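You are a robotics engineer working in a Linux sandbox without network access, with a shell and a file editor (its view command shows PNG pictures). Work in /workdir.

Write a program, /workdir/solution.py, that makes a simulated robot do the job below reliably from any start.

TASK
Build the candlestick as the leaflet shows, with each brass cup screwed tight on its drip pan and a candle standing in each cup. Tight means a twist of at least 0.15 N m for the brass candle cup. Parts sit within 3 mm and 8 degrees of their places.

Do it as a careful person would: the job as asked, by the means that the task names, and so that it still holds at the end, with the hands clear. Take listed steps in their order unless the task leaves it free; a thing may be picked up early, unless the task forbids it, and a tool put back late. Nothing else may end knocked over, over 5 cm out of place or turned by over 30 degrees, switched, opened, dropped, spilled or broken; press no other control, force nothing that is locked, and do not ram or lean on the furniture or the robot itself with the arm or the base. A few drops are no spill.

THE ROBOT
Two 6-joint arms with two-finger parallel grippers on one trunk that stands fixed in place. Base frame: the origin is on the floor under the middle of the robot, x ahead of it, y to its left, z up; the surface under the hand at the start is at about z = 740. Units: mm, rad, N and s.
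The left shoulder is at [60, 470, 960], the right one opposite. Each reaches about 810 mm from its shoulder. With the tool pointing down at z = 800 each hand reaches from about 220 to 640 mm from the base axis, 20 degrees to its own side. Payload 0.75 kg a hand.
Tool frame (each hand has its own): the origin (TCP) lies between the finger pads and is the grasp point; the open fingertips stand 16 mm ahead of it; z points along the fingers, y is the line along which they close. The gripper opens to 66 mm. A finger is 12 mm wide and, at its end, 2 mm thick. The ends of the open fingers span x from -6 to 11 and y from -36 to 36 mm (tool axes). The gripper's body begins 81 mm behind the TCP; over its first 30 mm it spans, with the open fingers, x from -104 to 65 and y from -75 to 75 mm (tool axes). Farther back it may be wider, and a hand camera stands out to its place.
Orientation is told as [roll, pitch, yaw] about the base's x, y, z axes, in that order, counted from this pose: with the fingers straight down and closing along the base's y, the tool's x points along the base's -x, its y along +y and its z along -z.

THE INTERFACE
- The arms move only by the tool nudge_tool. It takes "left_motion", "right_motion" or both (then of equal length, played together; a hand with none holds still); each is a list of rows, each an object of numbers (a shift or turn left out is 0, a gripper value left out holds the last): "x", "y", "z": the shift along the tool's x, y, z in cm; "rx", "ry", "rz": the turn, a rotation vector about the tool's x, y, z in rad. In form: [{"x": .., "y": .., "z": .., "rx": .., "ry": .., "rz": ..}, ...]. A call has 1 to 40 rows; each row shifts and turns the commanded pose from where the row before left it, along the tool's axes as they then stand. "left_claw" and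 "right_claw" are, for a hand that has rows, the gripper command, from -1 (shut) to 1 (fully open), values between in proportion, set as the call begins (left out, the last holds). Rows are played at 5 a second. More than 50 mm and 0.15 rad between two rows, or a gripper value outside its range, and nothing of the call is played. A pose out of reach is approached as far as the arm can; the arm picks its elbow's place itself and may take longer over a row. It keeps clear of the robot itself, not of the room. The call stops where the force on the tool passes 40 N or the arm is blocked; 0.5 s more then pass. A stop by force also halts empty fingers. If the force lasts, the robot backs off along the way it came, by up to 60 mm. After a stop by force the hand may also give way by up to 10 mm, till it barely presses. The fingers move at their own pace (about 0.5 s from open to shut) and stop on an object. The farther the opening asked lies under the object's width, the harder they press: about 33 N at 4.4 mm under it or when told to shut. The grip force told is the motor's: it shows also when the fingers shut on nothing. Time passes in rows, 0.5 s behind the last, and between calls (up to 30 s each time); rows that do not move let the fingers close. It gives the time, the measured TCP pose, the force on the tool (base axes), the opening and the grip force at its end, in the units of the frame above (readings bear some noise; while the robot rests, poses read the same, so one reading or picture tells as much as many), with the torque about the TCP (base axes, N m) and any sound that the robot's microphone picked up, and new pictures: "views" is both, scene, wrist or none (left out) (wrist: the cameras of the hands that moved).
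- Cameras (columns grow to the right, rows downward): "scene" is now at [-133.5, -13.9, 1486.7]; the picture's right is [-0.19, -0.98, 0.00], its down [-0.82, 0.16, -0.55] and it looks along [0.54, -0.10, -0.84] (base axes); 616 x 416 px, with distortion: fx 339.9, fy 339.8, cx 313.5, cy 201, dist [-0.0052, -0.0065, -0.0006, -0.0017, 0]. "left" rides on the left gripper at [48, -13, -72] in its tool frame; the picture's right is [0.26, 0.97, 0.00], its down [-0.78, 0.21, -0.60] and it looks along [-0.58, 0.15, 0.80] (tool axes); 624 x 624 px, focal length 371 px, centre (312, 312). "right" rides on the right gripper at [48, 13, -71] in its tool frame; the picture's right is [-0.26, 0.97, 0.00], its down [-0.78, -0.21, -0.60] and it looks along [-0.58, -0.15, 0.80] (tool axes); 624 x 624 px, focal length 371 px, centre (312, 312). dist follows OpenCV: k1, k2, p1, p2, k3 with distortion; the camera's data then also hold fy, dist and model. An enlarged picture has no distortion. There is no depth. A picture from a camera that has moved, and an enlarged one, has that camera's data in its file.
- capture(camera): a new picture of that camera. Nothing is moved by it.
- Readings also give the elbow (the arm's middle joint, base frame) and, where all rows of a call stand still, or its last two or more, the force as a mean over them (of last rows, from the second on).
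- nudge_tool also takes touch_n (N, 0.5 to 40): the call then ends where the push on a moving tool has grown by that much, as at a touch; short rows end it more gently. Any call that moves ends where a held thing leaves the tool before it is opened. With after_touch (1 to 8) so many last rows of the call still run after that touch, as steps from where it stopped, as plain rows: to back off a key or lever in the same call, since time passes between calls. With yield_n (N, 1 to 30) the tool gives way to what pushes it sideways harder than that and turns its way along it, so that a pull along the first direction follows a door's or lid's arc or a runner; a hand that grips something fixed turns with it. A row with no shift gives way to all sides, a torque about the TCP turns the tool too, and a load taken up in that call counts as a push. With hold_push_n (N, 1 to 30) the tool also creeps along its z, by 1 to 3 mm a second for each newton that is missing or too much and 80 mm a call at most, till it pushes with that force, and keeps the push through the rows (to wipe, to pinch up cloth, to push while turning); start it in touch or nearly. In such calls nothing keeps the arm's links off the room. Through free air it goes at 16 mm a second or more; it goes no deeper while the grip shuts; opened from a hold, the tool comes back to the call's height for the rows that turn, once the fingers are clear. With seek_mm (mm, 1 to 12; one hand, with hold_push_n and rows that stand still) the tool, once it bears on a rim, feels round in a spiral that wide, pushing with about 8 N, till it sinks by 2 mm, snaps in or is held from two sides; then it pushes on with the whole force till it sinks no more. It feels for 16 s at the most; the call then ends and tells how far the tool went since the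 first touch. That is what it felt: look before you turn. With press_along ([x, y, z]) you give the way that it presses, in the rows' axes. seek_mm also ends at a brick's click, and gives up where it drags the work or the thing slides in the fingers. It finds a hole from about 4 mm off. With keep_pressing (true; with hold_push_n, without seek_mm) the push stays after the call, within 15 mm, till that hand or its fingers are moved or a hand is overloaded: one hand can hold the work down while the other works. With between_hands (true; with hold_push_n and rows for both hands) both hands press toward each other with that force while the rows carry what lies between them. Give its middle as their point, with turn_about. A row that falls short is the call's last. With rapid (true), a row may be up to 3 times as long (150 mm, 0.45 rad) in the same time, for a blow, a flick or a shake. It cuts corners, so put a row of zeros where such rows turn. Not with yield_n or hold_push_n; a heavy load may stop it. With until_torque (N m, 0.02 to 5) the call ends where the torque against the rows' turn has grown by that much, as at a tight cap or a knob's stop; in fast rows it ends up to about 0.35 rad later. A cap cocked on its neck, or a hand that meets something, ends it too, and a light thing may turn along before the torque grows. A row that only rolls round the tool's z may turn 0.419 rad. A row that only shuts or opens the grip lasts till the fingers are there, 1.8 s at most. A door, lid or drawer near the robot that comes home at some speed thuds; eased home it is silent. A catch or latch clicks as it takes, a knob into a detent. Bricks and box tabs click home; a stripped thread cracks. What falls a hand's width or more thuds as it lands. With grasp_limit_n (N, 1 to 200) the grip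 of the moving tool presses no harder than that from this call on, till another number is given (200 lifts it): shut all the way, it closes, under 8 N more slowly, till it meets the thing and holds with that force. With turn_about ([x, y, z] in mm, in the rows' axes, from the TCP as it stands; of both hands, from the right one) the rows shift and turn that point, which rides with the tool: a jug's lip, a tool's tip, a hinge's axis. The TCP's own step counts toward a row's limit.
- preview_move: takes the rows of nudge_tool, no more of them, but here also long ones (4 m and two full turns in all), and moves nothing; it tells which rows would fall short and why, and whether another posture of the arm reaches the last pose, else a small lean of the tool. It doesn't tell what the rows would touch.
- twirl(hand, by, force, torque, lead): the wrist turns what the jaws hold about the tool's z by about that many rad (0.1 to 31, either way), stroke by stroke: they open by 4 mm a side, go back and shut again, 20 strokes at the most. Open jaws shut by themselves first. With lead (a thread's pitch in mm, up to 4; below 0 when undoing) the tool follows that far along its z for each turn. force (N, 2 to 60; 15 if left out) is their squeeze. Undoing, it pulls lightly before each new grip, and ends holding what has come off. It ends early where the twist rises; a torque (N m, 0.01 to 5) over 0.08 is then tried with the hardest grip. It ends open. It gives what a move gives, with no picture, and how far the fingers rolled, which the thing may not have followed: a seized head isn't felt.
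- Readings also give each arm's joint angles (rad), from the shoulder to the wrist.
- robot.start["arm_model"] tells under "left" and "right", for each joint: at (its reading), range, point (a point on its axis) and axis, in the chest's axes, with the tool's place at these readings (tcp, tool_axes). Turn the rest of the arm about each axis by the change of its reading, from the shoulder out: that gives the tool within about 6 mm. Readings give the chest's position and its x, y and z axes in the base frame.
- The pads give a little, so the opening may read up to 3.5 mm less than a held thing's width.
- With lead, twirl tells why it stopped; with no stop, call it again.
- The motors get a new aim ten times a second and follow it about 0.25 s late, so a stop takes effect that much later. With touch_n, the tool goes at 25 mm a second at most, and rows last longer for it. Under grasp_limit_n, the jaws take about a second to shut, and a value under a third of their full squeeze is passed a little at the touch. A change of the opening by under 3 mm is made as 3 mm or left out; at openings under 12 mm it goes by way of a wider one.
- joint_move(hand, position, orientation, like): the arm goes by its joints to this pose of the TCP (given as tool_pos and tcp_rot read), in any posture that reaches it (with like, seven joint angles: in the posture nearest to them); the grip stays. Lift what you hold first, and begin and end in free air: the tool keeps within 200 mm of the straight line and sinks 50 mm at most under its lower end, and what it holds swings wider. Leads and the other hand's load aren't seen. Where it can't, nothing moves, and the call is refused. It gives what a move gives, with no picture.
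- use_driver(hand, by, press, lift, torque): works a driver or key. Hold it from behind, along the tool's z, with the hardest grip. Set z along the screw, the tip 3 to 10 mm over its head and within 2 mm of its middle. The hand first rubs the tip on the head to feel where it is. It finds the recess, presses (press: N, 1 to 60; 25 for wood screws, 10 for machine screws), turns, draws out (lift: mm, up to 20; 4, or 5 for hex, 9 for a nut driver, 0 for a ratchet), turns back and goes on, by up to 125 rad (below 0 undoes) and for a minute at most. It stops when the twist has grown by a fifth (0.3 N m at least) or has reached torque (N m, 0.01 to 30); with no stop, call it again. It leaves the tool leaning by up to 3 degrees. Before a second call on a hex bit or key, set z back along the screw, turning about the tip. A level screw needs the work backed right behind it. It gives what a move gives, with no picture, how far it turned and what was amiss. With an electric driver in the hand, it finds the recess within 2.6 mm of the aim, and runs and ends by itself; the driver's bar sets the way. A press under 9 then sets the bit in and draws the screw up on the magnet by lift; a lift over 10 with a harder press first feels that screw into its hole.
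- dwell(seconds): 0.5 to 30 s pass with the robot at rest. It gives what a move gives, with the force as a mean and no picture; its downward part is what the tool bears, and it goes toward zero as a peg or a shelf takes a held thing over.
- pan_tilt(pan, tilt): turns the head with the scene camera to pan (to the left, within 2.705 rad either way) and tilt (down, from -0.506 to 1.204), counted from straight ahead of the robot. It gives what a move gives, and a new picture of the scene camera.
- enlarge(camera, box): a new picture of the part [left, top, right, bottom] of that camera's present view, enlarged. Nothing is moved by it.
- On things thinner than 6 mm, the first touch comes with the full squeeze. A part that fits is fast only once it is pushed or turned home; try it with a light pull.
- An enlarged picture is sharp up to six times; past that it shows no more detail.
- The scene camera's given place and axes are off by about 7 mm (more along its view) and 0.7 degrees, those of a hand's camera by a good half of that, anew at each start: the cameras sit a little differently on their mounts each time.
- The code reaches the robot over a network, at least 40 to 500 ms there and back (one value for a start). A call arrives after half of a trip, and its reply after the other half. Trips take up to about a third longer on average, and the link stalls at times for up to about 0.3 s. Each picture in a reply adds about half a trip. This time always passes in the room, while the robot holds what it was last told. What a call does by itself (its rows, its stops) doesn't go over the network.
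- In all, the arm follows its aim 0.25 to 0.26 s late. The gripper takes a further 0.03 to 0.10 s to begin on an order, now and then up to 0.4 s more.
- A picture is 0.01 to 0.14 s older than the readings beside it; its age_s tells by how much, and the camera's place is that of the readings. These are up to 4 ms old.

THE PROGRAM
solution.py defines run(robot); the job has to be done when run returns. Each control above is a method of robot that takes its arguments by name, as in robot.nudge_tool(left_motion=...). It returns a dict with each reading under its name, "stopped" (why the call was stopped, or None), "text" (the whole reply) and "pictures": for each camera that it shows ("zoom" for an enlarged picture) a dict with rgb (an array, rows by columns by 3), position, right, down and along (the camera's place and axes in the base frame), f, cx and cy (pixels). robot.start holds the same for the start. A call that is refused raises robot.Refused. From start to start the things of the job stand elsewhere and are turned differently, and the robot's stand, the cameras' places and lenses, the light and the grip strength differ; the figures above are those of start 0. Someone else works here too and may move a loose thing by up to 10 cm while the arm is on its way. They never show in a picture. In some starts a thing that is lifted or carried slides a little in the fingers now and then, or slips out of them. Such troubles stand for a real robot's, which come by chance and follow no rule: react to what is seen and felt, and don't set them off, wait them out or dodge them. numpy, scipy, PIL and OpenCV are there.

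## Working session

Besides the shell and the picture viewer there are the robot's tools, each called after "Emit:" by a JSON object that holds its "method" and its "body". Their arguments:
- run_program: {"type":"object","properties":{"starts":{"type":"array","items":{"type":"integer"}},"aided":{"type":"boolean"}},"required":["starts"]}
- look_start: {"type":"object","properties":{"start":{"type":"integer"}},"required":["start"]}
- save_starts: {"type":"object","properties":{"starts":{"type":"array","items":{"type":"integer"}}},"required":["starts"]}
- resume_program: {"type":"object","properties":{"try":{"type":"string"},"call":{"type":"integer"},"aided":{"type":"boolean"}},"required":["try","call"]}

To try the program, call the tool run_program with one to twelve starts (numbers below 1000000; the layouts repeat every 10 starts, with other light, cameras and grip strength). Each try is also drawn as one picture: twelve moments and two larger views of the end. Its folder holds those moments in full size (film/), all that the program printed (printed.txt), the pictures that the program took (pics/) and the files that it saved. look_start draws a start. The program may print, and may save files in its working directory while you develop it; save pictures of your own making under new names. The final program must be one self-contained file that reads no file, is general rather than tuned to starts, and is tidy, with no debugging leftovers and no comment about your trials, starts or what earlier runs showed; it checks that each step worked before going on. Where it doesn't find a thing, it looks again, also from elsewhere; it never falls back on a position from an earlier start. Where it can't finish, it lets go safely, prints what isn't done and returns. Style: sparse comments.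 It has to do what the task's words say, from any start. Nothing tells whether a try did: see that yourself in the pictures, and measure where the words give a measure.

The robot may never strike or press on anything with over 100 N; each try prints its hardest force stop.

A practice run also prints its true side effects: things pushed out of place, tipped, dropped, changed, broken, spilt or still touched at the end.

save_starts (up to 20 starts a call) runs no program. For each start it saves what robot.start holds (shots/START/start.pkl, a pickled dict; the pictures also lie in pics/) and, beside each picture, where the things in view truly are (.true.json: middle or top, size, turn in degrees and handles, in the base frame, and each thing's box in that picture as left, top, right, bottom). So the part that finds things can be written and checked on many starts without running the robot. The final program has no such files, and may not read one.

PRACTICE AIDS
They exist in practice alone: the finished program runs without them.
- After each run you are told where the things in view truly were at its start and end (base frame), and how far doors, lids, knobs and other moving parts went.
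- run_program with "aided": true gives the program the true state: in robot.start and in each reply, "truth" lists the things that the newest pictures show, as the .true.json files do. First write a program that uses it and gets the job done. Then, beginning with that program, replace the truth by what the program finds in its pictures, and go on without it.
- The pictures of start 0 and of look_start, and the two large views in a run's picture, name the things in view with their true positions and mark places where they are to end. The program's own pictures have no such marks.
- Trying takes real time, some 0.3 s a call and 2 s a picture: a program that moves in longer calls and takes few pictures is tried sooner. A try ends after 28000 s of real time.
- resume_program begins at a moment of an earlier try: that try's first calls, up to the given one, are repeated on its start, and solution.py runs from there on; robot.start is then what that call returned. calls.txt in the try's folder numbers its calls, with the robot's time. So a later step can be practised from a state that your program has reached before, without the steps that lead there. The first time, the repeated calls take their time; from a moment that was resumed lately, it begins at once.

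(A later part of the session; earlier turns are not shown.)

View /workdir/pp_sheet.png

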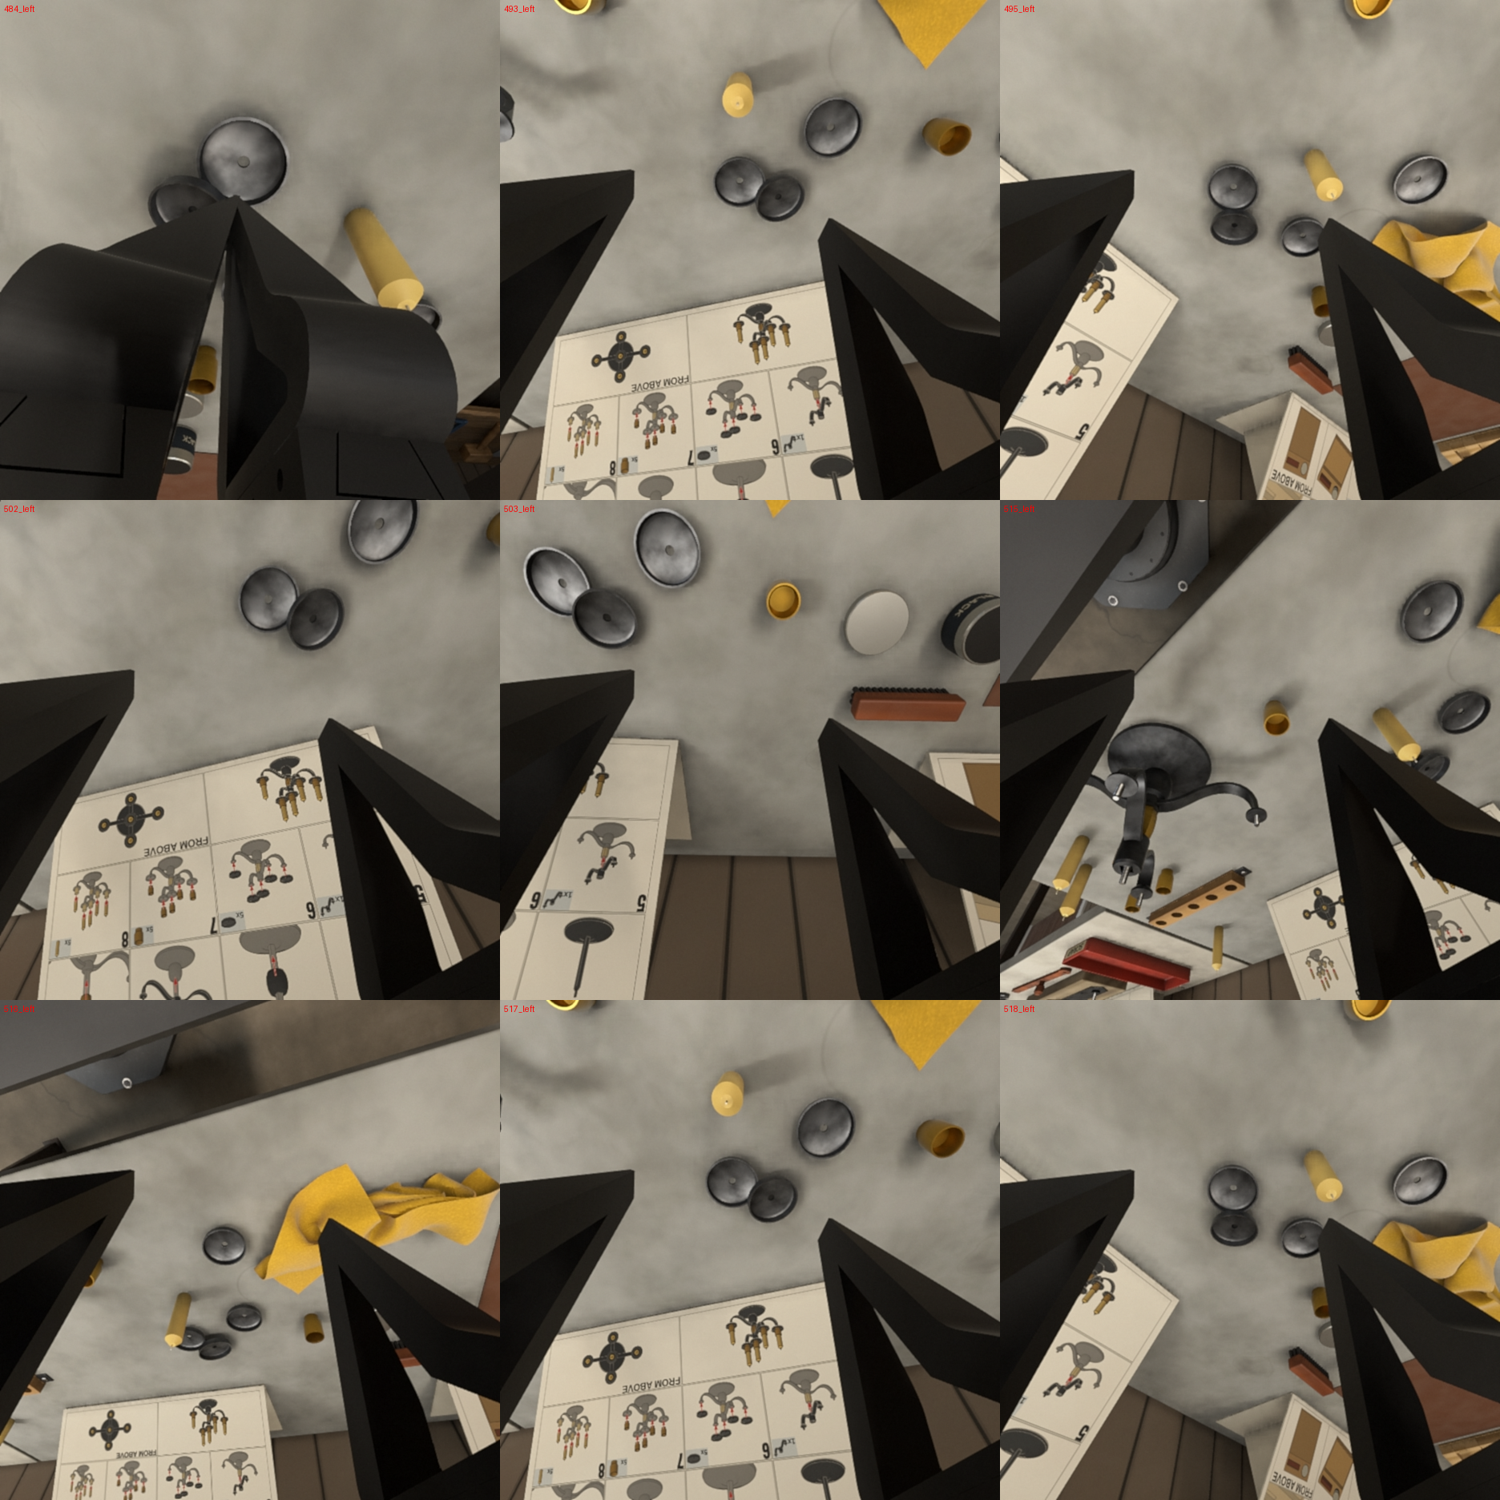

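```bash
cd /workdir/dev; grep -n "def \|^class " j_skills.py; sed -n '/def beside/,/def set_down/p' j_skills.py | head -230
```

```text
4:class Slot:
7:    def __init__(self, kind, carrier, local, entry, pan=None):
11:    def planned(self, site):
15:    def T(self):
18:    def mount(self, part):
22:    def unmount(self):
28:    def offset(self, part):
31:    def skew(self):
34:    def seated(self):
50:def make_slots():
63:def hover_over(kind, G, T):
71:def tipping(T):
77:def slideway(hand, part, spheres):
88:class Skills(Eyes):
89:    def __init__(self, robot):
93:    def parking(self, hand):
97:    def park(self, hand):
102:    def travel(self, hand, goal, opening=None, look=False, alone=True):
111:    def pick(self, hand, part, grasp, dragging):
155:    def feel_hold(self, hand):
162:    def check_hold(self, hand, *sought):
167:    def let_go(self, hand, opening=None):
173:    def set_down(self, hand, goal):
186:    def leave(self, hand):
195:    def retreat(self, hand):
204:    def around(self, T, *but):
210:    def beside(self, part):
213:    def sees_candlestick(self):
221:    def check_candlestick(self):
226:    def line_up(self, hand, slot, spin):
258:    def signs_of_miss(self, hand, sunk):
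263:    def fit_on(self, hand, slot, spin):
293:    def settle(self, hand, slot):
304:    def over_pan(self, hand, slot):
310:    def screw_on(self, hand, slot, spin):
337:    def tighten(self, hand, slot):
365:    def stroke(self, hand, axis):
382:    def fork(self, arm, sweep):
402:    def look_at_arm(self, hand, cup):
407:    def push(self, hand, cup, skew, firmly=False):
424:    def find_square(self, hand, cup, way):
439:    def sweep_gap(self, way):
445:    def square_arms(self):
    def beside(self, part):
        return self.around(part.T, part)[0] if part.perched else self.obstacles(part)

    def sees_candlestick(self):
        """Whether the last look has shown the candlestick, and its arms above all, where they should be."""
        built = {slot: self.fits[slot.part] for slot in self.slots if slot.done and slot.part in self.fits}
        arms = [fit for slot, fit in built.items() if slot.kind not in (FOOT, BALL, SPACER)]
        points = sum(fit.points for fit in arms)
        unseen = sum(fit.points for fit in built.values()) > 30 and not any(fit.believed for fit in built.values())
        return not unseen and (points <= 60 or sum(fit.count for fit in arms) >= 0.45 * points)

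    def check_candlestick(self):
        if not self.sees_candlestick():
            self.doubtful = True
            raise Trouble("the candlestick is not where it was")

    def line_up(self, hand, slot, spin):
        """Brings the held part just over its guide; gives the tool frame for each height of the part over its place."""
        part, mark = hand.held, slot.mark.part
        at = lambda lift: slot.T @ frame(UP * lift, spin) @ inv(part.local)
        over = at(slot.entry + 22)
        spheres, between = self.around(slot.T, part)
        asides = np.array([shifted(over, -back * unit(over[:3, 0] * (1, 1, 0))) for back in (34, 20, 0, -20, -34)])
        q, guide = hand.solve(asides), np.array([apply(inv(G @ hand.camera.local) @ slot.T, UP * slot.entry) for G in asides])
        free = (leeway(q) > 0.01) & (q[:, 2] > 0.35) & (room(hand, q, hand.width, spheres, between, spheres_at(part.kind, part.local)) > 8)
        free[2], shown = True, np.abs(guide[:, :2]).max(1) < 0.6 * guide[:, 2]
        self.travel(hand, asides[np.argmax(free * (1 + shown))], look=True)
        self.check_hold(hand, mark)
        if not self.sees_candlestick():
            self.shake(4)
            self.check_hold(hand, mark)
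        self.check_candlestick()
        if not self.fits[part].believed:
            raise Trouble("the %s is not seen in the fingers" % part.kind.name)
        for _ in range(3):
            hand.go(at(slot.entry + 21))
            hand.go(at(slot.entry + 12), look=True)
            expected = slot.offset(part)
            self.check_hold(hand, mark)
            if norm((slot.offset(part) - expected)[:2]) < 2:
                break
            self.shake(2)
        if part.kind in (CUP, CANDLE) and self.fits[mark].points > 60 and self.fits[mark].share < 0.25:
            slot.mark.done = False
            raise Trouble("the %s is not seen in its place" % mark.kind.name)
        hand.sink(part.local[:3, 3], apply(slot.T, UP * (slot.entry + 2)), within=0.45)
        return at

    def signs_of_miss(self, hand, sunk):
        """A pressed arm gives way, so depth alone does not tell that its stud is through the held pan."""
        fit = fit_edges(self.view, [(STUD_END, np.eye(4))], self.fits[hand.held].T, spread(0.5, 0.5, 1, 0.02, 0.02, 0.003), reaches=(4, 3, 2))
        return sum([fit.share < 0.55, not sunk, hand.reply[hand.name + "_ft_force"][2] > 11])

    def fit_on(self, hand, slot, spin):
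        """Lowers the held part over its post or stud, or into its cup, and lets go."""
        part = hand.held
        for attempt in range(4):
            at = self.line_up(hand, slot, spin)
            _, between = self.around(slot.T, part)
            lowest = next(lift for lift in np.arange(-2.0, 200, 2) if box_gap(at(lift)[None], BODY, between)[0] > 5)
            guided = max(slot.entry - (27 if slot.entry > 25 else 6), lowest)
            hand.sink(part.local[:3, 3], apply(slot.T, UP * guided), within=1.5)
            on = slot.offset(part)[2] < max(guided, 0) + 2.5
            stride, give = (10, 13) if guided > 25 else (4, 6)
            sunk = on and hand.sink(part.local[:3, 3], apply(slot.T, UP * lowest), stride, give=give)
            self.shake()
            if on and part.kind.symmetry:
                on = slot.offset(part)[2] < max(lowest, 0) + 4.5
            elif on:
                on = self.check_hold(hand) and slot.offset(part)[2] < guided + 1 and norm(slot.offset(part)[:2]) < 5
            if on and part.kind is PAN and slot.local[0, 3]:
                on = self.signs_of_miss(hand, sunk) <= attempt // 2
            if on:
                break
            hand.go(at(slot.entry + 22))
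            self.shake(3)
        else:
            self.post_felt = False
            raise Trouble("the %s would not go on" % part.kind.name)
        self.let_go(hand)
        slot.mount(part)
        self.settle(hand, slot)

    def settle(self, hand, slot):
        """Draws the open hand back and sees that the part sits in its place."""
        part, G = slot.part, hand.T
        top = max((s[2] + s[3] for s in self.around(slot.T)[1]))
        hand.go(shifted(G, 22 * UP), look=True)
        seen = self.look(hand, part) or self.fits[part].points < 30
        hand.go(raised(hand, G, max(top + 30, G[2, 3] + 30)))
        slot.done = seen and slot.seated()
        if not slot.done:
            raise Trouble("the %s does not sit in its place" % part.kind.name)

    def over_pan(self, hand, slot):
        """Where the held cup is in the frame of the pan under it, as the picture shows them; None if it does not."""
        sags = [frame(-sag * UP) for sag in (-3, 0, 3, 6, 9)]
        fit = self.measure(self.view, hand.camera, slot.mark.part, variances(1.5, 1.5, 2, 0.01, 0.01, 0), np.inf, sags)
        return apply(inv(hand.camera.T @ fit.T), hand.held.T[:3, 3]) - UP * PAN_FLOOR if fit.share > 0.55 else None

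    def screw_on(self, hand, slot, spin):
        """Sets the cup on its stud and gives it the first turn without letting go."""
        part = hand.held
        q = hand.solve(slot.T @ frame(UP * (slot.entry + 10), spin) @ inv(part.local))
        spin = rot_z(q[5] + STROKE) @ spin
        for attempt in range(4):
            self.line_up(hand, slot, spin)
            hand.sink(part.local[:3, 3], apply(slot.T, UP * (slot.entry - 4)), 2.5, within=1.2, give=7)
            if slot.offset(part)[2] < slot.entry - 1.5:
                hand.sink(part.local[:3, 3], apply(slot.T, UP * 3.5), 2.5, within=1.2, give=3)
            self.shake()
            held = self.check_hold(hand)
            seen = self.over_pan(hand, slot)
            at = slot.offset(part) if seen is None else seen
            if held and (attempt > 1 or seen is not None) and at[2] < slot.entry - 2.5 and norm(at[:2]) < 4:
                break
            hand.go(shifted(hand.T, UP * (slot.entry + 22 - slot.offset(part)[2])), 0.3)
            self.shake(3)
        else:
            raise Trouble("the cup would not go on its stud")
        hand.roll(STROKE - hand.q[5], 0.7)
        self.feel_hold(hand)
        self.let_go(hand, 36)
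        slot.mount(part)
        part.local = shifted(part.local, 3.5 * UP)
        self.tighten(hand, slot)

    def tighten(self, hand, slot):
        """Turns the cup stroke by stroke, with the open fingers round it, until the wrist feels it tight."""
        part, axis = slot.part, -hand.flange.local[:3, 3]
        for _ in range(10):
            hand.roll(-STROKE - hand.q[5], look=True)
            self.shake()
            part.loosen(variances(0, 0, 0.8, 0, 0, 0))
            if not self.look(hand, part):
                self.doubtful = True
                raise Trouble("the cup is not seen on its stud")
            target = apply(part.T, UP * (CUP.grip[0] + CUP.grip[1]))
            if not -12 < (target - apply(hand.T, axis))[2] < 4:
                hand.go(shifted(hand.T, target + 4 * UP - apply(hand.T, axis)))
            hand.sink(axis, target, within=1.2)
            if not -3 < hand.grip(0) - CUP.grip[2] < 2:
                hand.grip(44)
                raise Trouble("the fingers did not shut on the cup")
            felt = self.stroke(hand, axis)
            hand.grip(36)
            if felt > 0.85 * TIGHT:
                break
        else:
            slot.unmount()
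            raise Trouble("the cup does not come tight")
        self.shake(2.5)
        slot.mount(part)
        self.settle(hand, slot)

    def stroke(self, hand, axis):
        """Gives the most twist felt. Near the seat it goes in small steps, as pads that slip would push the cup aside."""
        start, felt, small, loaded = apply(hand.T, axis), 0.0, 0, 0
        for _ in range(24):
            if felt > TIGHT or loaded > 8 or hand.q[5] > STROKE - 0.05 or norm((apply(hand.T, axis) - start)[:2]) > 7:
                break
            if small > 0 or felt > 0.13:
                hand.roll(0.12, rest=2)
                small, loaded = small - 1, loaded + (felt > 0.13)
            else:
                hand.roll(STROKE - hand.q[5], 0.5, until_torque=0.08)
                small = 4
            felt = max(felt, hand.felt_twist())
        return felt

    # -- the arms have play on the post until the top cup clamps them

    def fork(self, arm, sweep):
        """Brings open fingers down round one of the arm's cups; gives the hand and the cup's slot."""
        rated = []
        for cup in [slot for slot in self.slots if slot.kind is CUP and slot.carrier is arm][:2]:
            spheres, facing_away = self.around(cup.T)[0], FORKS.G[:, 0, 0] * cup.local[0, 3] < 0
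            for hand in self.hands:
                cost = 3.0 * facing_away + sum(rate(hand, T @ cup.local @ FORKS.G, FORKS, spheres, 40 * UP, lifting=False)
                                               for T in (arm.part.T, arm.T @ frame(R=rot_z(sweep))))
                rated.append((cost.min(), hand, cup, FORKS[cost.argmin()]))
        cost, hand, cup, grasp = min(rated, key=lambda r: r[0])
        if cost == np.inf:
            raise Trouble("the %s is out of reach" % arm.kind.name)
        hand.grasp = grasp
        self.travel(hand, shifted(cup.T @ grasp.G, 36 * UP), grasp.opening, look=True)
        self.look_at_arm(hand, cup)
        hand.go(shifted(cup.T @ grasp.G, 6 * UP))
        hand.sink(np.zeros(3), (cup.T @ grasp.G)[:3, 3], within=1.5)
        self.look_at_arm(hand, cup)
        return hand, cup

    def look_at_arm(self, hand, cup):
        if not self.look(hand, cup.part):
            self.doubtful = True
            raise Trouble("the %s is not where it was" % cup.carrier.kind.name)

    def push(self, hand, cup, skew, firmly=False):
        """Pushes the cup with the side of a finger until its arm has that skew; what lies on the arm goes along."""
        arm, slack = cup.carrier, (hand.width - FORKS.width) / 2
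        at = lambda turn: (arm.part.T @ frame(R=rot_z(turn)) @ cup.local @ hand.grasp.G)[:3, 3]
        turn, start = skew - arm.skew(), at(0)
        way = hand.T[:3, 1] * np.sign(hand.T[:3, 1] @ (at(turn) - start))
        goal = at(turn) + slack * way
        if norm(goal - hand.T[:3, 3]) > 6:
            hand.go(frame(goal - 3 * way * (not firmly), hand.T[:3, :3]), 0.2, free=not firmly)
        if not firmly:
            hand.sink(np.zeros(3), goal, within=0.4)
        turn *= max((hand.T[:3, 3] - start) @ way - slack, 0) / ((at(turn) - start) @ way)
        for slot in self.slots[self.slots.index(arm):5]:
            slot.part.turn(turn)
            slot.part.loosen(variances(0.3, 0.3, 0, 0, 0, 0.005 + 0.2 * abs(turn)))
        hand.go(frame(at(0), hand.T[:3, :3]), 0.3, look=True)

    def find_square(self, hand, cup, way):
        """Turns the long arm until it takes the foot along; it then stands at the end of its play."""
        stood = self.foot.T[:3, 3]
        for _ in range(3):
            self.push(hand, cup, way * SWEEP, firmly=True)
            beyond = cup.carrier.skew() - way * POST_PLAY
            self.foot.turn(beyond)
            self.foot.loosen(variances(3, 3, 0, 0, 0, 0.05))
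            for slot in self.slots[1:5]:
                slot.part.turn(np.clip(slot.skew() - beyond, -POST_PLAY, POST_PLAY) - slot.skew())
                slot.part.put(self.foot, slot.part.local, variances(*PLAY[slot.kind][:5], 0.001 if slot is cup.carrier else 0.02))
            self.look_at_arm(hand, cup)
            if norm(self.foot.T[:3, 3] - stood) > 1.5:
                return

    def sweep_gap(self, way):
```

```bash
cd /workdir; cat build.py; cat dev/x_inject.py; ls dev; cat load.py; sed -n '/^class Kind/,/^KINDS/p' dev/c_shapes.py | cut -c1-220
```

```text
import glob,sys
opts=dict(RESUME=None,STEPS=99,VERBOSE=0,KEEP=1,TRUTH=1); extra=''
for a in sys.argv[1:]:
    if '=' in a: k,v=a.split('=',1); opts[k]=eval(v) if k!='RESUME' else (v.split(':')[0],int(v.split(':')[1]))
    elif a!='final': extra+=open(a).read()
s=''.join(open(f).read()+'\n' for f in sorted(glob.glob('/workdir/dev/[a-y]_*.py')) if 'c_old' not in f).rstrip('\n')+'\n'
if 'final' not in sys.argv: s+=''.join(f'{k}={v!r}\n' for k,v in opts.items())+open('/workdir/dev/z_dev.py').read()+extra
compile(s,'solution.py','exec'); open('/workdir/solution.py','w').write(s); print(len(s.split('\n')),'lines')
a_core.py
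b_arm.py
base0.py
c_old.py
c_shapes.py
d_edges.py
dbg.py
e_find.py
f_belief.py
g_hand.py
h_plan.py
i_eyes.py
j_skills.py
k_plan.py
l_job.py
z_dev.py
import glob
for f in sorted(glob.glob('/workdir/'+__import__('os').environ.get('DEV','dev')+'/[a-z]_*.py')):
    if 'c_old' not in f and 'z_' not in f: exec(compile(open(f).read(),f,'exec'))
exec(open('/workdir/dev/dbg.py').read())
class Kind:
    """A kind of part: its shape, spheres that cover it, its turn symmetry (0: round) and where the fingers take it.

    grip is (height on the axis, how far ahead of the TCP that point lies, width, turns of the closing line in degrees).
    When it lies, its middle is `side` above the table and its axis rises by `slope`.
    """

    def __init__(self, name, shape, spheres, symmetry, grip, count=1, side=None, slope=0.0, mass=0.03):
        self.name, self.shape, self.spheres, self.symmetry = name, shape, np.vstack(spheres), symmetry
        self.grip, self.count, self.side, self.slope, self.mass = grip, count, side, slope, mass
        self.height = float(shape.V[:, 2].max())


def stud(top, length, x=0.0):
    return lathe([(2.89, top - length), (2.89, top - 1.0), (2.09, top)], 12, x), STEEL


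def arm_kind(name, low, high, reach, seat, top, path, grip):
    """The origin is under the hub; the path is the middle line of one strap."""
    pieces = [(lathe([(10.5, 0), (12.9, 2.36), (12.9, high - low - 1.6), (11.3, high - low)], 24), IRON)]
    path = np.array(path) - [0, low]
    k = np.r_[0, np.cumsum(np.linalg.norm(np.diff(path, axis=0), axis=1) ** 0.5)]
    line = CubicSpline(k, path, bc_type="natural")(np.linspace(0, k[-1], 13))
    along = np.gradient(line, axis=0, edge_order=2)
    across = along[:, ::-1] * [-1, 1] / np.linalg.norm(along, axis=1)[:, None]
    seat, top = seat - low, top - low
    spheres = [column(13.5, 7, high - low - 7)]
    for s in (1, -1):
        cuts = [[[s * q[0], y, q[1]] for q in (p + 2.24 * n, p - 2.24 * n) for y in (-7.8, 7.8)] for p, n in zip(line, across)]
        pieces += [(np.array(a + b), IRON) for a, b in zip(cuts, cuts[1:])]
        pieces += [(lathe([(7.8, seat - 7.1), (11.9, seat - 3.1), (11.9, seat)], 24, s * reach), IRON), stud(top, top - seat, s * reach)]
        spheres += [balls(np.c_[s * line[1:, 0], np.zeros(12), line[1:, 1]], 8.5),
                    [(s * reach, 0, seat - 5, 12), (s * reach, 0, top - 5, 5)]]
    kind = Kind(name, Shape(pieces, [(square(10.84, high - low), 0, 1, 0, 0)]), spheres, 2, grip, mass=0.29)
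    kind.slope = 4.3 / (low + 2.36)
    kind.side = 12.9 + (kind.shape.middle[2] - 2.36) * kind.slope
    kind.reach, kind.seat, kind.hub, kind.stud = reach, seat, high - low, top - seat
    return kind


ROUND = range(0, 360, 15)
POST_TOP, POST_SQUARE, POST_BASE, POST_SIDE = 157.4, 138.0, 22.0, 9.63
FOOT = Kind("foot", Shape([(lathe([(63.2, 0), (62.7, 6.9), (45, 14.0), (25, 19.9), (12, POST_BASE)], 48), IRON),
                           (np.vstack([square(POST_SIDE, POST_BASE), square(POST_SIDE, POST_SQUARE), square(5.62, 143.1)]), IRON),
                           stud(POST_TOP, 14.3)]),
            [balls(ring(50, -2, 20), 14.5), balls(ring(28, -2, 8), 22), [(0, 0, 0, 24)], column(7, 26, 151)],
            4, (70, 0, 9.6, range(0, 360, 90)))
BALL = Kind("ball", Shape([(lathe(zip((12, 16.3, 17.95, 19.6, 20.4, 20.8, 20.4, 19.6, 17.95, 16.3, 12),
                                       (0, 2.6, 6, 10, 15, 20, 25, 30, 34, 37.4, 40))), IRON)], [(square(10.8, 40), 0, 1, 0, 0)]),
            [[(0, 0, 20, 22)]], 4, (20, 10, 41, ROUND), side=20.6, mass=0.29)
SPACER = Kind("spacer", Shape([(lathe(zip((11, 12.5, 13.1, 13.3, 13.5, 13.3, 13.1, 12.5, 11), np.linspace(0, 34, 9)), 8), BRASS)],
                              [(square(10.85, 34), 0, 1, 0, 0)]),
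              [column(14, 8, 26)], 4, (18, 6, 25, np.arange(22.5, 360, 45)), side=12.4, mass=0.11)
LONG = arm_kind("long arm", 30.04, 46.6, 117.9, 44.55, 57.4, [(10, 38.6), (25, 36), (45, 21.6), (65, 7.5), (85, 2.7), (105.3, 9),
                                                              (114.7, 22), (118, 39)], (8.5, 9, 25.8, (0, 180)))
SHORT = arm_kind("short arm", 22.04, 54.6, 81.9, 34.7, 47.2, [(10, 30.9), (20, 28.2), (34, 15), (47, 5.1), (60, 1.9), (75.7, 9),
                                                              (80.4, 19), (82.2, 30)], (24, 8, 25.8, ROUND))
PAN = Kind("pan", Shape([(lathe([(14, 0), (25.05, 2.8), (26.1, 10.8)]), IRON)],
                        [(ring(24.5, 10.8), 0, 1, 0, 2), (ring(26.1, 10.8), 0, 1, 1, 2), (ring(23.6, 4.55), 0, 1, -1, 0),
                         (ring(3.63, 2.9, 12), 0, 1, 0, 0), (ring(3.63, 0, 12), 0, -1, 0, 0)]),
           [balls(ring(18, 5, 10), 9), [(0, 0, 2, 9)]], 0, (8, 11.5, 52, ROUND), 5, side=25.1, slope=0.2)
CUP = Kind("cup", Shape([(lathe([(10.3, 0), (10.3, 6.9)], 24), BRASS), (lathe([(10.3, 6.9), (13.1, 11.9), (13.3, 34.4)], 24), BRASS)],
                        [(ring(12, 34.4, 24), 1, 1, 0, 0), (ring(13.3, 34.4, 24), 1, 1, 1, 2)]),
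           [column(14, 9, 26)], 0, (24, 6.5, 26.5, ROUND), 5, side=13.3)
CANDLE = Kind("candle", Shape([(lathe([(9, 0), (10.4, 4), (10.4, 71.9), (4.1, 78.9)], 24), WAX)], [(ring(10.4, 71.9, 24), 0, 1, 1, 0)]),
              [column(11, 8, 72), [(0, 0, 82, 4)]], 0, (58, 2, 20.8, ROUND), 5, side=10.4)
RACK = Kind("rack", Shape([(grid(np.clip((x - 24, x + 24), -114.5, 114.5), (-17.8, 17.8), (0, 20)), WAX) for x in range(-96, 97, 48)]
                          + [(grid((s * 114.5, s * 136.5), (-12, 12), (0, 3)), IRON) for s in (1, -1)],
                          [(ring(11.2, 20, 16, 48 * (k - 2)), k, 1, 0, 0) for k in range(5)], roughness=1.2),
            [balls(grid(np.linspace(-108.5, 108.5, 21), (-11.8, 11.8), (5, 14)), 6), balls(grid(np.linspace(-108.5, 108.5, 15), [0], [14]), 6),
             balls(grid((-131, -120, 120, 131), (-6, 6), [-1]), 7)], 2, None)
LEAFLET = Kind("leaflet", Shape([(grid((0, 2), (-210, 210), (1, 297)) @ rot_y(np.pi / 6).T, STEEL)], roughness=2.0),
               [balls(grid([27], range(-200, 201, 25), range(10, 290, 25)) @ rot_y(np.pi / 6).T, 30)], 1, None)
KINDS = (FOOT, BALL, LONG, SPACER, SHORT, PAN, CUP, CANDLE, RACK, LEAFLET)cat: dev/x_inject.py: No such file or directory
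```

```bash
cd /workdir/dev; sed -n '60,212p' j_skills.py; cat ../x_inject.py | head -90
```

```text
    return slots + pans + cups + [Slot(CANDLE, cup, frame(UP * CUP_FLOOR), CUP.height - CUP_FLOOR) for cup in cups]


def hover_over(kind, G, T):
    """Where the open fingers wait before they go down round a part, from the grasp."""
    if kind is FOOT:
        return -42 * G[..., :3, 2] * (1, 1, 0) / np.linalg.norm(G[..., :2, 2], axis=-1, keepdims=True) + 14 * UP
    top = (spheres_at(kind, T) @ (0, 0, 1, 1)).max()
    return UP * np.maximum(top + 32 - G[..., 2, 3], 42)[..., None]


def tipping(T):
    """The frames by which a long arm that lies at T rolls upright over the lower edges of its straps."""
    edge = frame((0, 7.8, LONG.shape.V[:, 2].min()))
    return T @ edge @ frames(np.zeros(3), turns(0, np.linspace(0, np.pi / 2 - LONG.slope, 9))) @ inv(edge)


def slideway(hand, part, spheres):
    """The shift that brings a part on the table 1 mm nearer to the shoulder, and how many of those are free."""
    own, inward, ways = part.spheres, unit((SHOULDER[hand.name] - part.middle) * (1, 1, 0)), []
    spheres = np.vstack([spheres[flat_gaps(part.middle, spheres) < 300], [0, 0, 0, 1]])
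    for turn in (0, 0.35, -0.35, 0.7, -0.7):
        way = rot_z(turn) @ inward / np.cos(turn)
        gaps = (flat_gaps(own[:, :3] + np.arange(0, 111, 10)[:, None, None] * way, spheres).min(2) - own[:, 3]).min(1)
        ways.append((way, 10 * np.cumprod(gaps[1:] > min(10, gaps[0] - 1)).sum()))
    return max(ways, key=lambda w: w[1])


class Skills(Eyes):
    def __init__(self, robot):
        super().__init__(robot)
        self.parked = set()

    def parking(self, hand):
        side = np.sign(SHOULDER[hand.name][1])
        return frame((280, side * 500, 1060), rot_z(side * 0.13) @ DOWNWARD)

    def park(self, hand):
        if hand.name not in self.parked:
            self.travel(hand, self.parking(hand), alone=False)
            self.parked.add(hand.name)

    def travel(self, hand, goal, opening=None, look=False, alone=True):
        for other in self.hands if alone else ():
            if other is not hand:
                self.park(other)
        self.parked.discard(hand.name)
        load = spheres_at(hand.held.kind, hand.held.local) if hand.held else NOTHING
        path = route(hand, goal, hand.width if hand.held else max(hand.width, opening or 0), self.obstacles(hand.held), load)
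        hand.follow(path, 0.8 if hand.held else 1.0, opening, look)

    def pick(self, hand, part, grasp, dragging):
        """Takes the part and, unless it is to be dragged, lifts it; false if it turns out to lie otherwise than planned."""
        planned = part.T
        hover = hover_over(part.kind, planned @ grasp.G, planned)
        self.travel(hand, shifted(planned @ grasp.G, hover), grasp.opening, look=True)
        if not self.look_for(hand, part):
            self.lose(part, "is not where it was")
        change, G, spheres, perched = untwist(inv(planned) @ part.T), part.T @ grasp.G, self.beside(part), part.perched
        if norm(change[:3]) > 8 or norm(change[3:]) > 0.17 or rate(hand, G[None], grasp, spheres, hover, lenience=1, lifting=False) > 99:
            return False
        slide = 0 if perched or dragging else overload(hand, G, grasp)
        if slide:
            way, free = slideway(hand, part, spheres)
            slide = way * min(slide, free)
        if norm((hand.T[:3, 3] - hover - G[:3, 3])[:2]) > 4:
            hand.go(shifted(G, 0.8 * hover))
        held_at = apply(inv(grasp.G), grasp.point)
        if grasp.opening < grasp.width + 13:
            hand.go(shifted(G, 0.55 * hover))
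            hand.sink(held_at, apply(G, held_at) + 0.4 * hover, 4.5, 0.9)
        else:
            hand.go(shifted(G, 9 * UP))
        hand.sink(held_at, apply(G, held_at), 4.5, 0.9)
        if not -4 < hand.grip(0) - grasp.width < min(2.5, 0.15 * grasp.width):
            hand.grip(grasp.opening)
            part.loosen(in_own_axes(part.T, (4, 4, 0, 0, 0, 0.1 * bool(part.kind.symmetry))))
            part.turn_known = False
            raise Trouble("the fingers did not shut on the %s" % part.kind.name)
        local, hand.origin = inv(hand.T) @ part.T, shifted(part.T, slide)
        local[1, 3] -= apply(local, grasp.point)[1]
        part.put(hand.tool, local, in_own_axes(local, (1.0, 0.3, 1.0, 0.012, 0.035, 0.03)))
        hand.held, hand.grasp, hand.unloaded, hand.dragging = part, grasp, hand.trim.copy(), dragging
        if np.any(slide):
            hand.go(shifted(hand.T, slide), 0.2, free=False)
        if not dragging:
            level = hand.T[2, 3]
            hand.go(shifted(hand.T, 30 * UP))
            if hand.T[2, 3] < level + 8:
                hand.strength -= 0.03
                raise Trouble("the %s hand does not lift the %s" % (hand.name, part.kind.name))
        if perched:
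            self.retreat(hand)
        return True

    def feel_hold(self, hand):
        part = hand.held
        if hand.width < hand.grasp.width - 6:
            part.put(None, part.T, np.zeros((6, 6)))
            hand.held, hand.trim = None, hand.unloaded
            self.lose(part, "slipped out of the fingers")

    def check_hold(self, hand, *sought):
        self.feel_hold(hand)
        hand.held.loosen(in_own_axes(hand.held.local, (0.3, 0.05, 0.3, 0.003, 0.015, 0.003)))
        return self.look(hand, hand.held, *sought)

    def let_go(self, hand, opening=None):
        part, T = hand.held, hand.held.T
        hand.grip(opening or hand.grasp.opening - 1)
        hand.held, hand.trim = None, hand.unloaded
        return part, T

    def set_down(self, hand, goal):
        part = hand.held
        self.travel(hand, shifted(goal @ inv(part.local), 24 * UP), look=True)
        self.check_hold(hand)
        G = goal @ inv(part.local)
        hand.go(shifted(G, 8 * UP))
        if not hand.sink(np.zeros(3), G[:3, 3] + (0.5 if rest_of(goal) == LYING else -1.0) * UP, give=5):
            if hand.T[2, 3] > G[2, 3] + 7 and norm((goal - hand.origin)[:3, 3]) > 5:
                self.ground.block(goal[:3, 3])
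                raise Trouble("something lies where the %s was to go" % part.kind.name)
            hand.ease()
        self.leave(hand)

    def leave(self, hand):
        """Opens the fingers on a part that stands on the table, and sees that it does."""
        part, T = self.let_go(hand)
        G = hand.T
        part.lay(rested(part.kind, T), 1.5, 0.04)
        hand.go(shifted(G, hover_over(part.kind, G, part.T)), look=True)
        if not self.look_for(hand, part):
            self.lose(part, "did not stay where it was put")

    def retreat(self, hand):
        """Lifts the hand, and what it holds, clear of whatever is right under it."""
        low = hand.held.spheres if hand.held else balls([hand.T[:3, 3]], 16)
        overhead = self.seated() if hand.T[2, 3] < TABLE + 58 else []
        below = self.around(hand.held.T if hand.held else hand.T, hand.held, *overhead)[1]
        lift = (below @ (0, 0, 1, 1)).max(initial=TABLE + 20) + 15 - (low @ (0, 0, 1, -1)).min()
        if lift > 0:
            hand.go(raised(hand, hand.T, hand.T[2, 3] + lift))

    def around(self, T, *but):
        """The obstacles apart from those on the axis of T, and those on it."""
        spheres = self.obstacles(*but)
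        on_axis = np.linalg.norm(spheres[:, :2] - T[:2, 3], axis=1) < 23
        return spheres[~on_axis], spheres[on_axis]

    def beside(self, part):
        return self.around(part.T, part)[0] if part.perched else self.obstacles(part)

# practice only: topple parts on purpose, to exercise the recovery
import re
NUMBER=int(re.findall(r'\d+',os.getcwd())[-1]) if re.findall(r'\d+',os.getcwd()) else 0
TODO=[[LONG,PAN],[BALL,SHORT],[LONG,SPACER],[SHORT,PAN],[BALL,LONG,PAN],[SPACER,SHORT,PAN]][NUMBER%6]
def topple(job,h):
    p=h.held; T=p.T; options=[]
    axis=T[:3,0] if p.kind in (LONG,SHORT) else h.T[:3,1]
    load=spheres_at(p.kind,p.local); obst=job.obstacles(p)
    for deg in {LONG:(48,40),SHORT:(48,40),BALL:(70,60),SPACER:(60,50),PAN:(135,120,105)}[p.kind]:
      for sign in (1,-1):
        for yaw in (0,0.4,-0.4,0.8,-0.8):
          for d in [np.zeros(3)]+list(ring(45,0,6)):
            R=rot_z(yaw)@Rotation.from_rotvec(axis*sign*np.radians(deg)).as_matrix()
            N=frame(p.middle+d)@frame(R=R)@frame(-p.middle)@T
            N=shifted(N,UP*(TABLE+6-(apply(N,p.kind.shape.V)[:,2]).min()))
            for up in (0,15,30,50,80,110):
                G=shifted(N,up*UP)@inv(p.local); q=h.solve(G)
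                if leeway(q)>0.05 and strain(q,h.grasp.mass)<h.strength and room(h,np.array([q,h.solve(shifted(G,50*UP))]),66,obst).min()>7 and leeway(h.solve(shifted(G,50*UP)))>0.02:
                    S=spheres_at(p.kind,N)
                    if gap(S,obst)>8 and job.ground.carries(S[:,:3],40).all():
                        options.append((up/10+abs(yaw)+norm(d)/45-deg/20-min(gap(S,obst),40)/20,G,deg,up))
                    break
    if not options: print('INJECT none for',p.kind.name); return False
    _,G,deg,up=min(options,key=lambda o:o[0])
    job.travel(h,shifted(G,25*UP)); h.go(G); print('INJECT',p.kind.name,deg,up,p.middle)
    h.play([{"z":0.0}]*5,66); h.go(shifted(G,50*UP)); h.play([{"z":0.0}]*3,0,look=True)
    t=truth_of(p); print('INJECTED',[(x['name'],x['centre'],x['tilt'],x['yaw']) for x in ROBOT.truth if p.kind.name.split()[0] in x['name']])
    return True
_pick=Skills.pick
def pick(job,h,p,g,dragging):
    r=_pick(job,h,p,g,dragging)
    if r and not dragging and p.kind in TODO and rest_of(p.T)==UPRIGHT and next(s for s in job.slots if not s.done).kind is p.kind:
        if topple(job,h): TODO.remove(p.kind)
    return r
Skills.pick=pick
_step=Job.step
def step(job):
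    if all(s.done for s in job.slots[:10]): print('PANS DONE',[(x['name'][:9],x['centre'][2]) for x in ROBOT.truth if 'cup' not in x['name'] and 'wax' not in x['name']]); raise Enough()
    return _step(job)
Job.step=step
```

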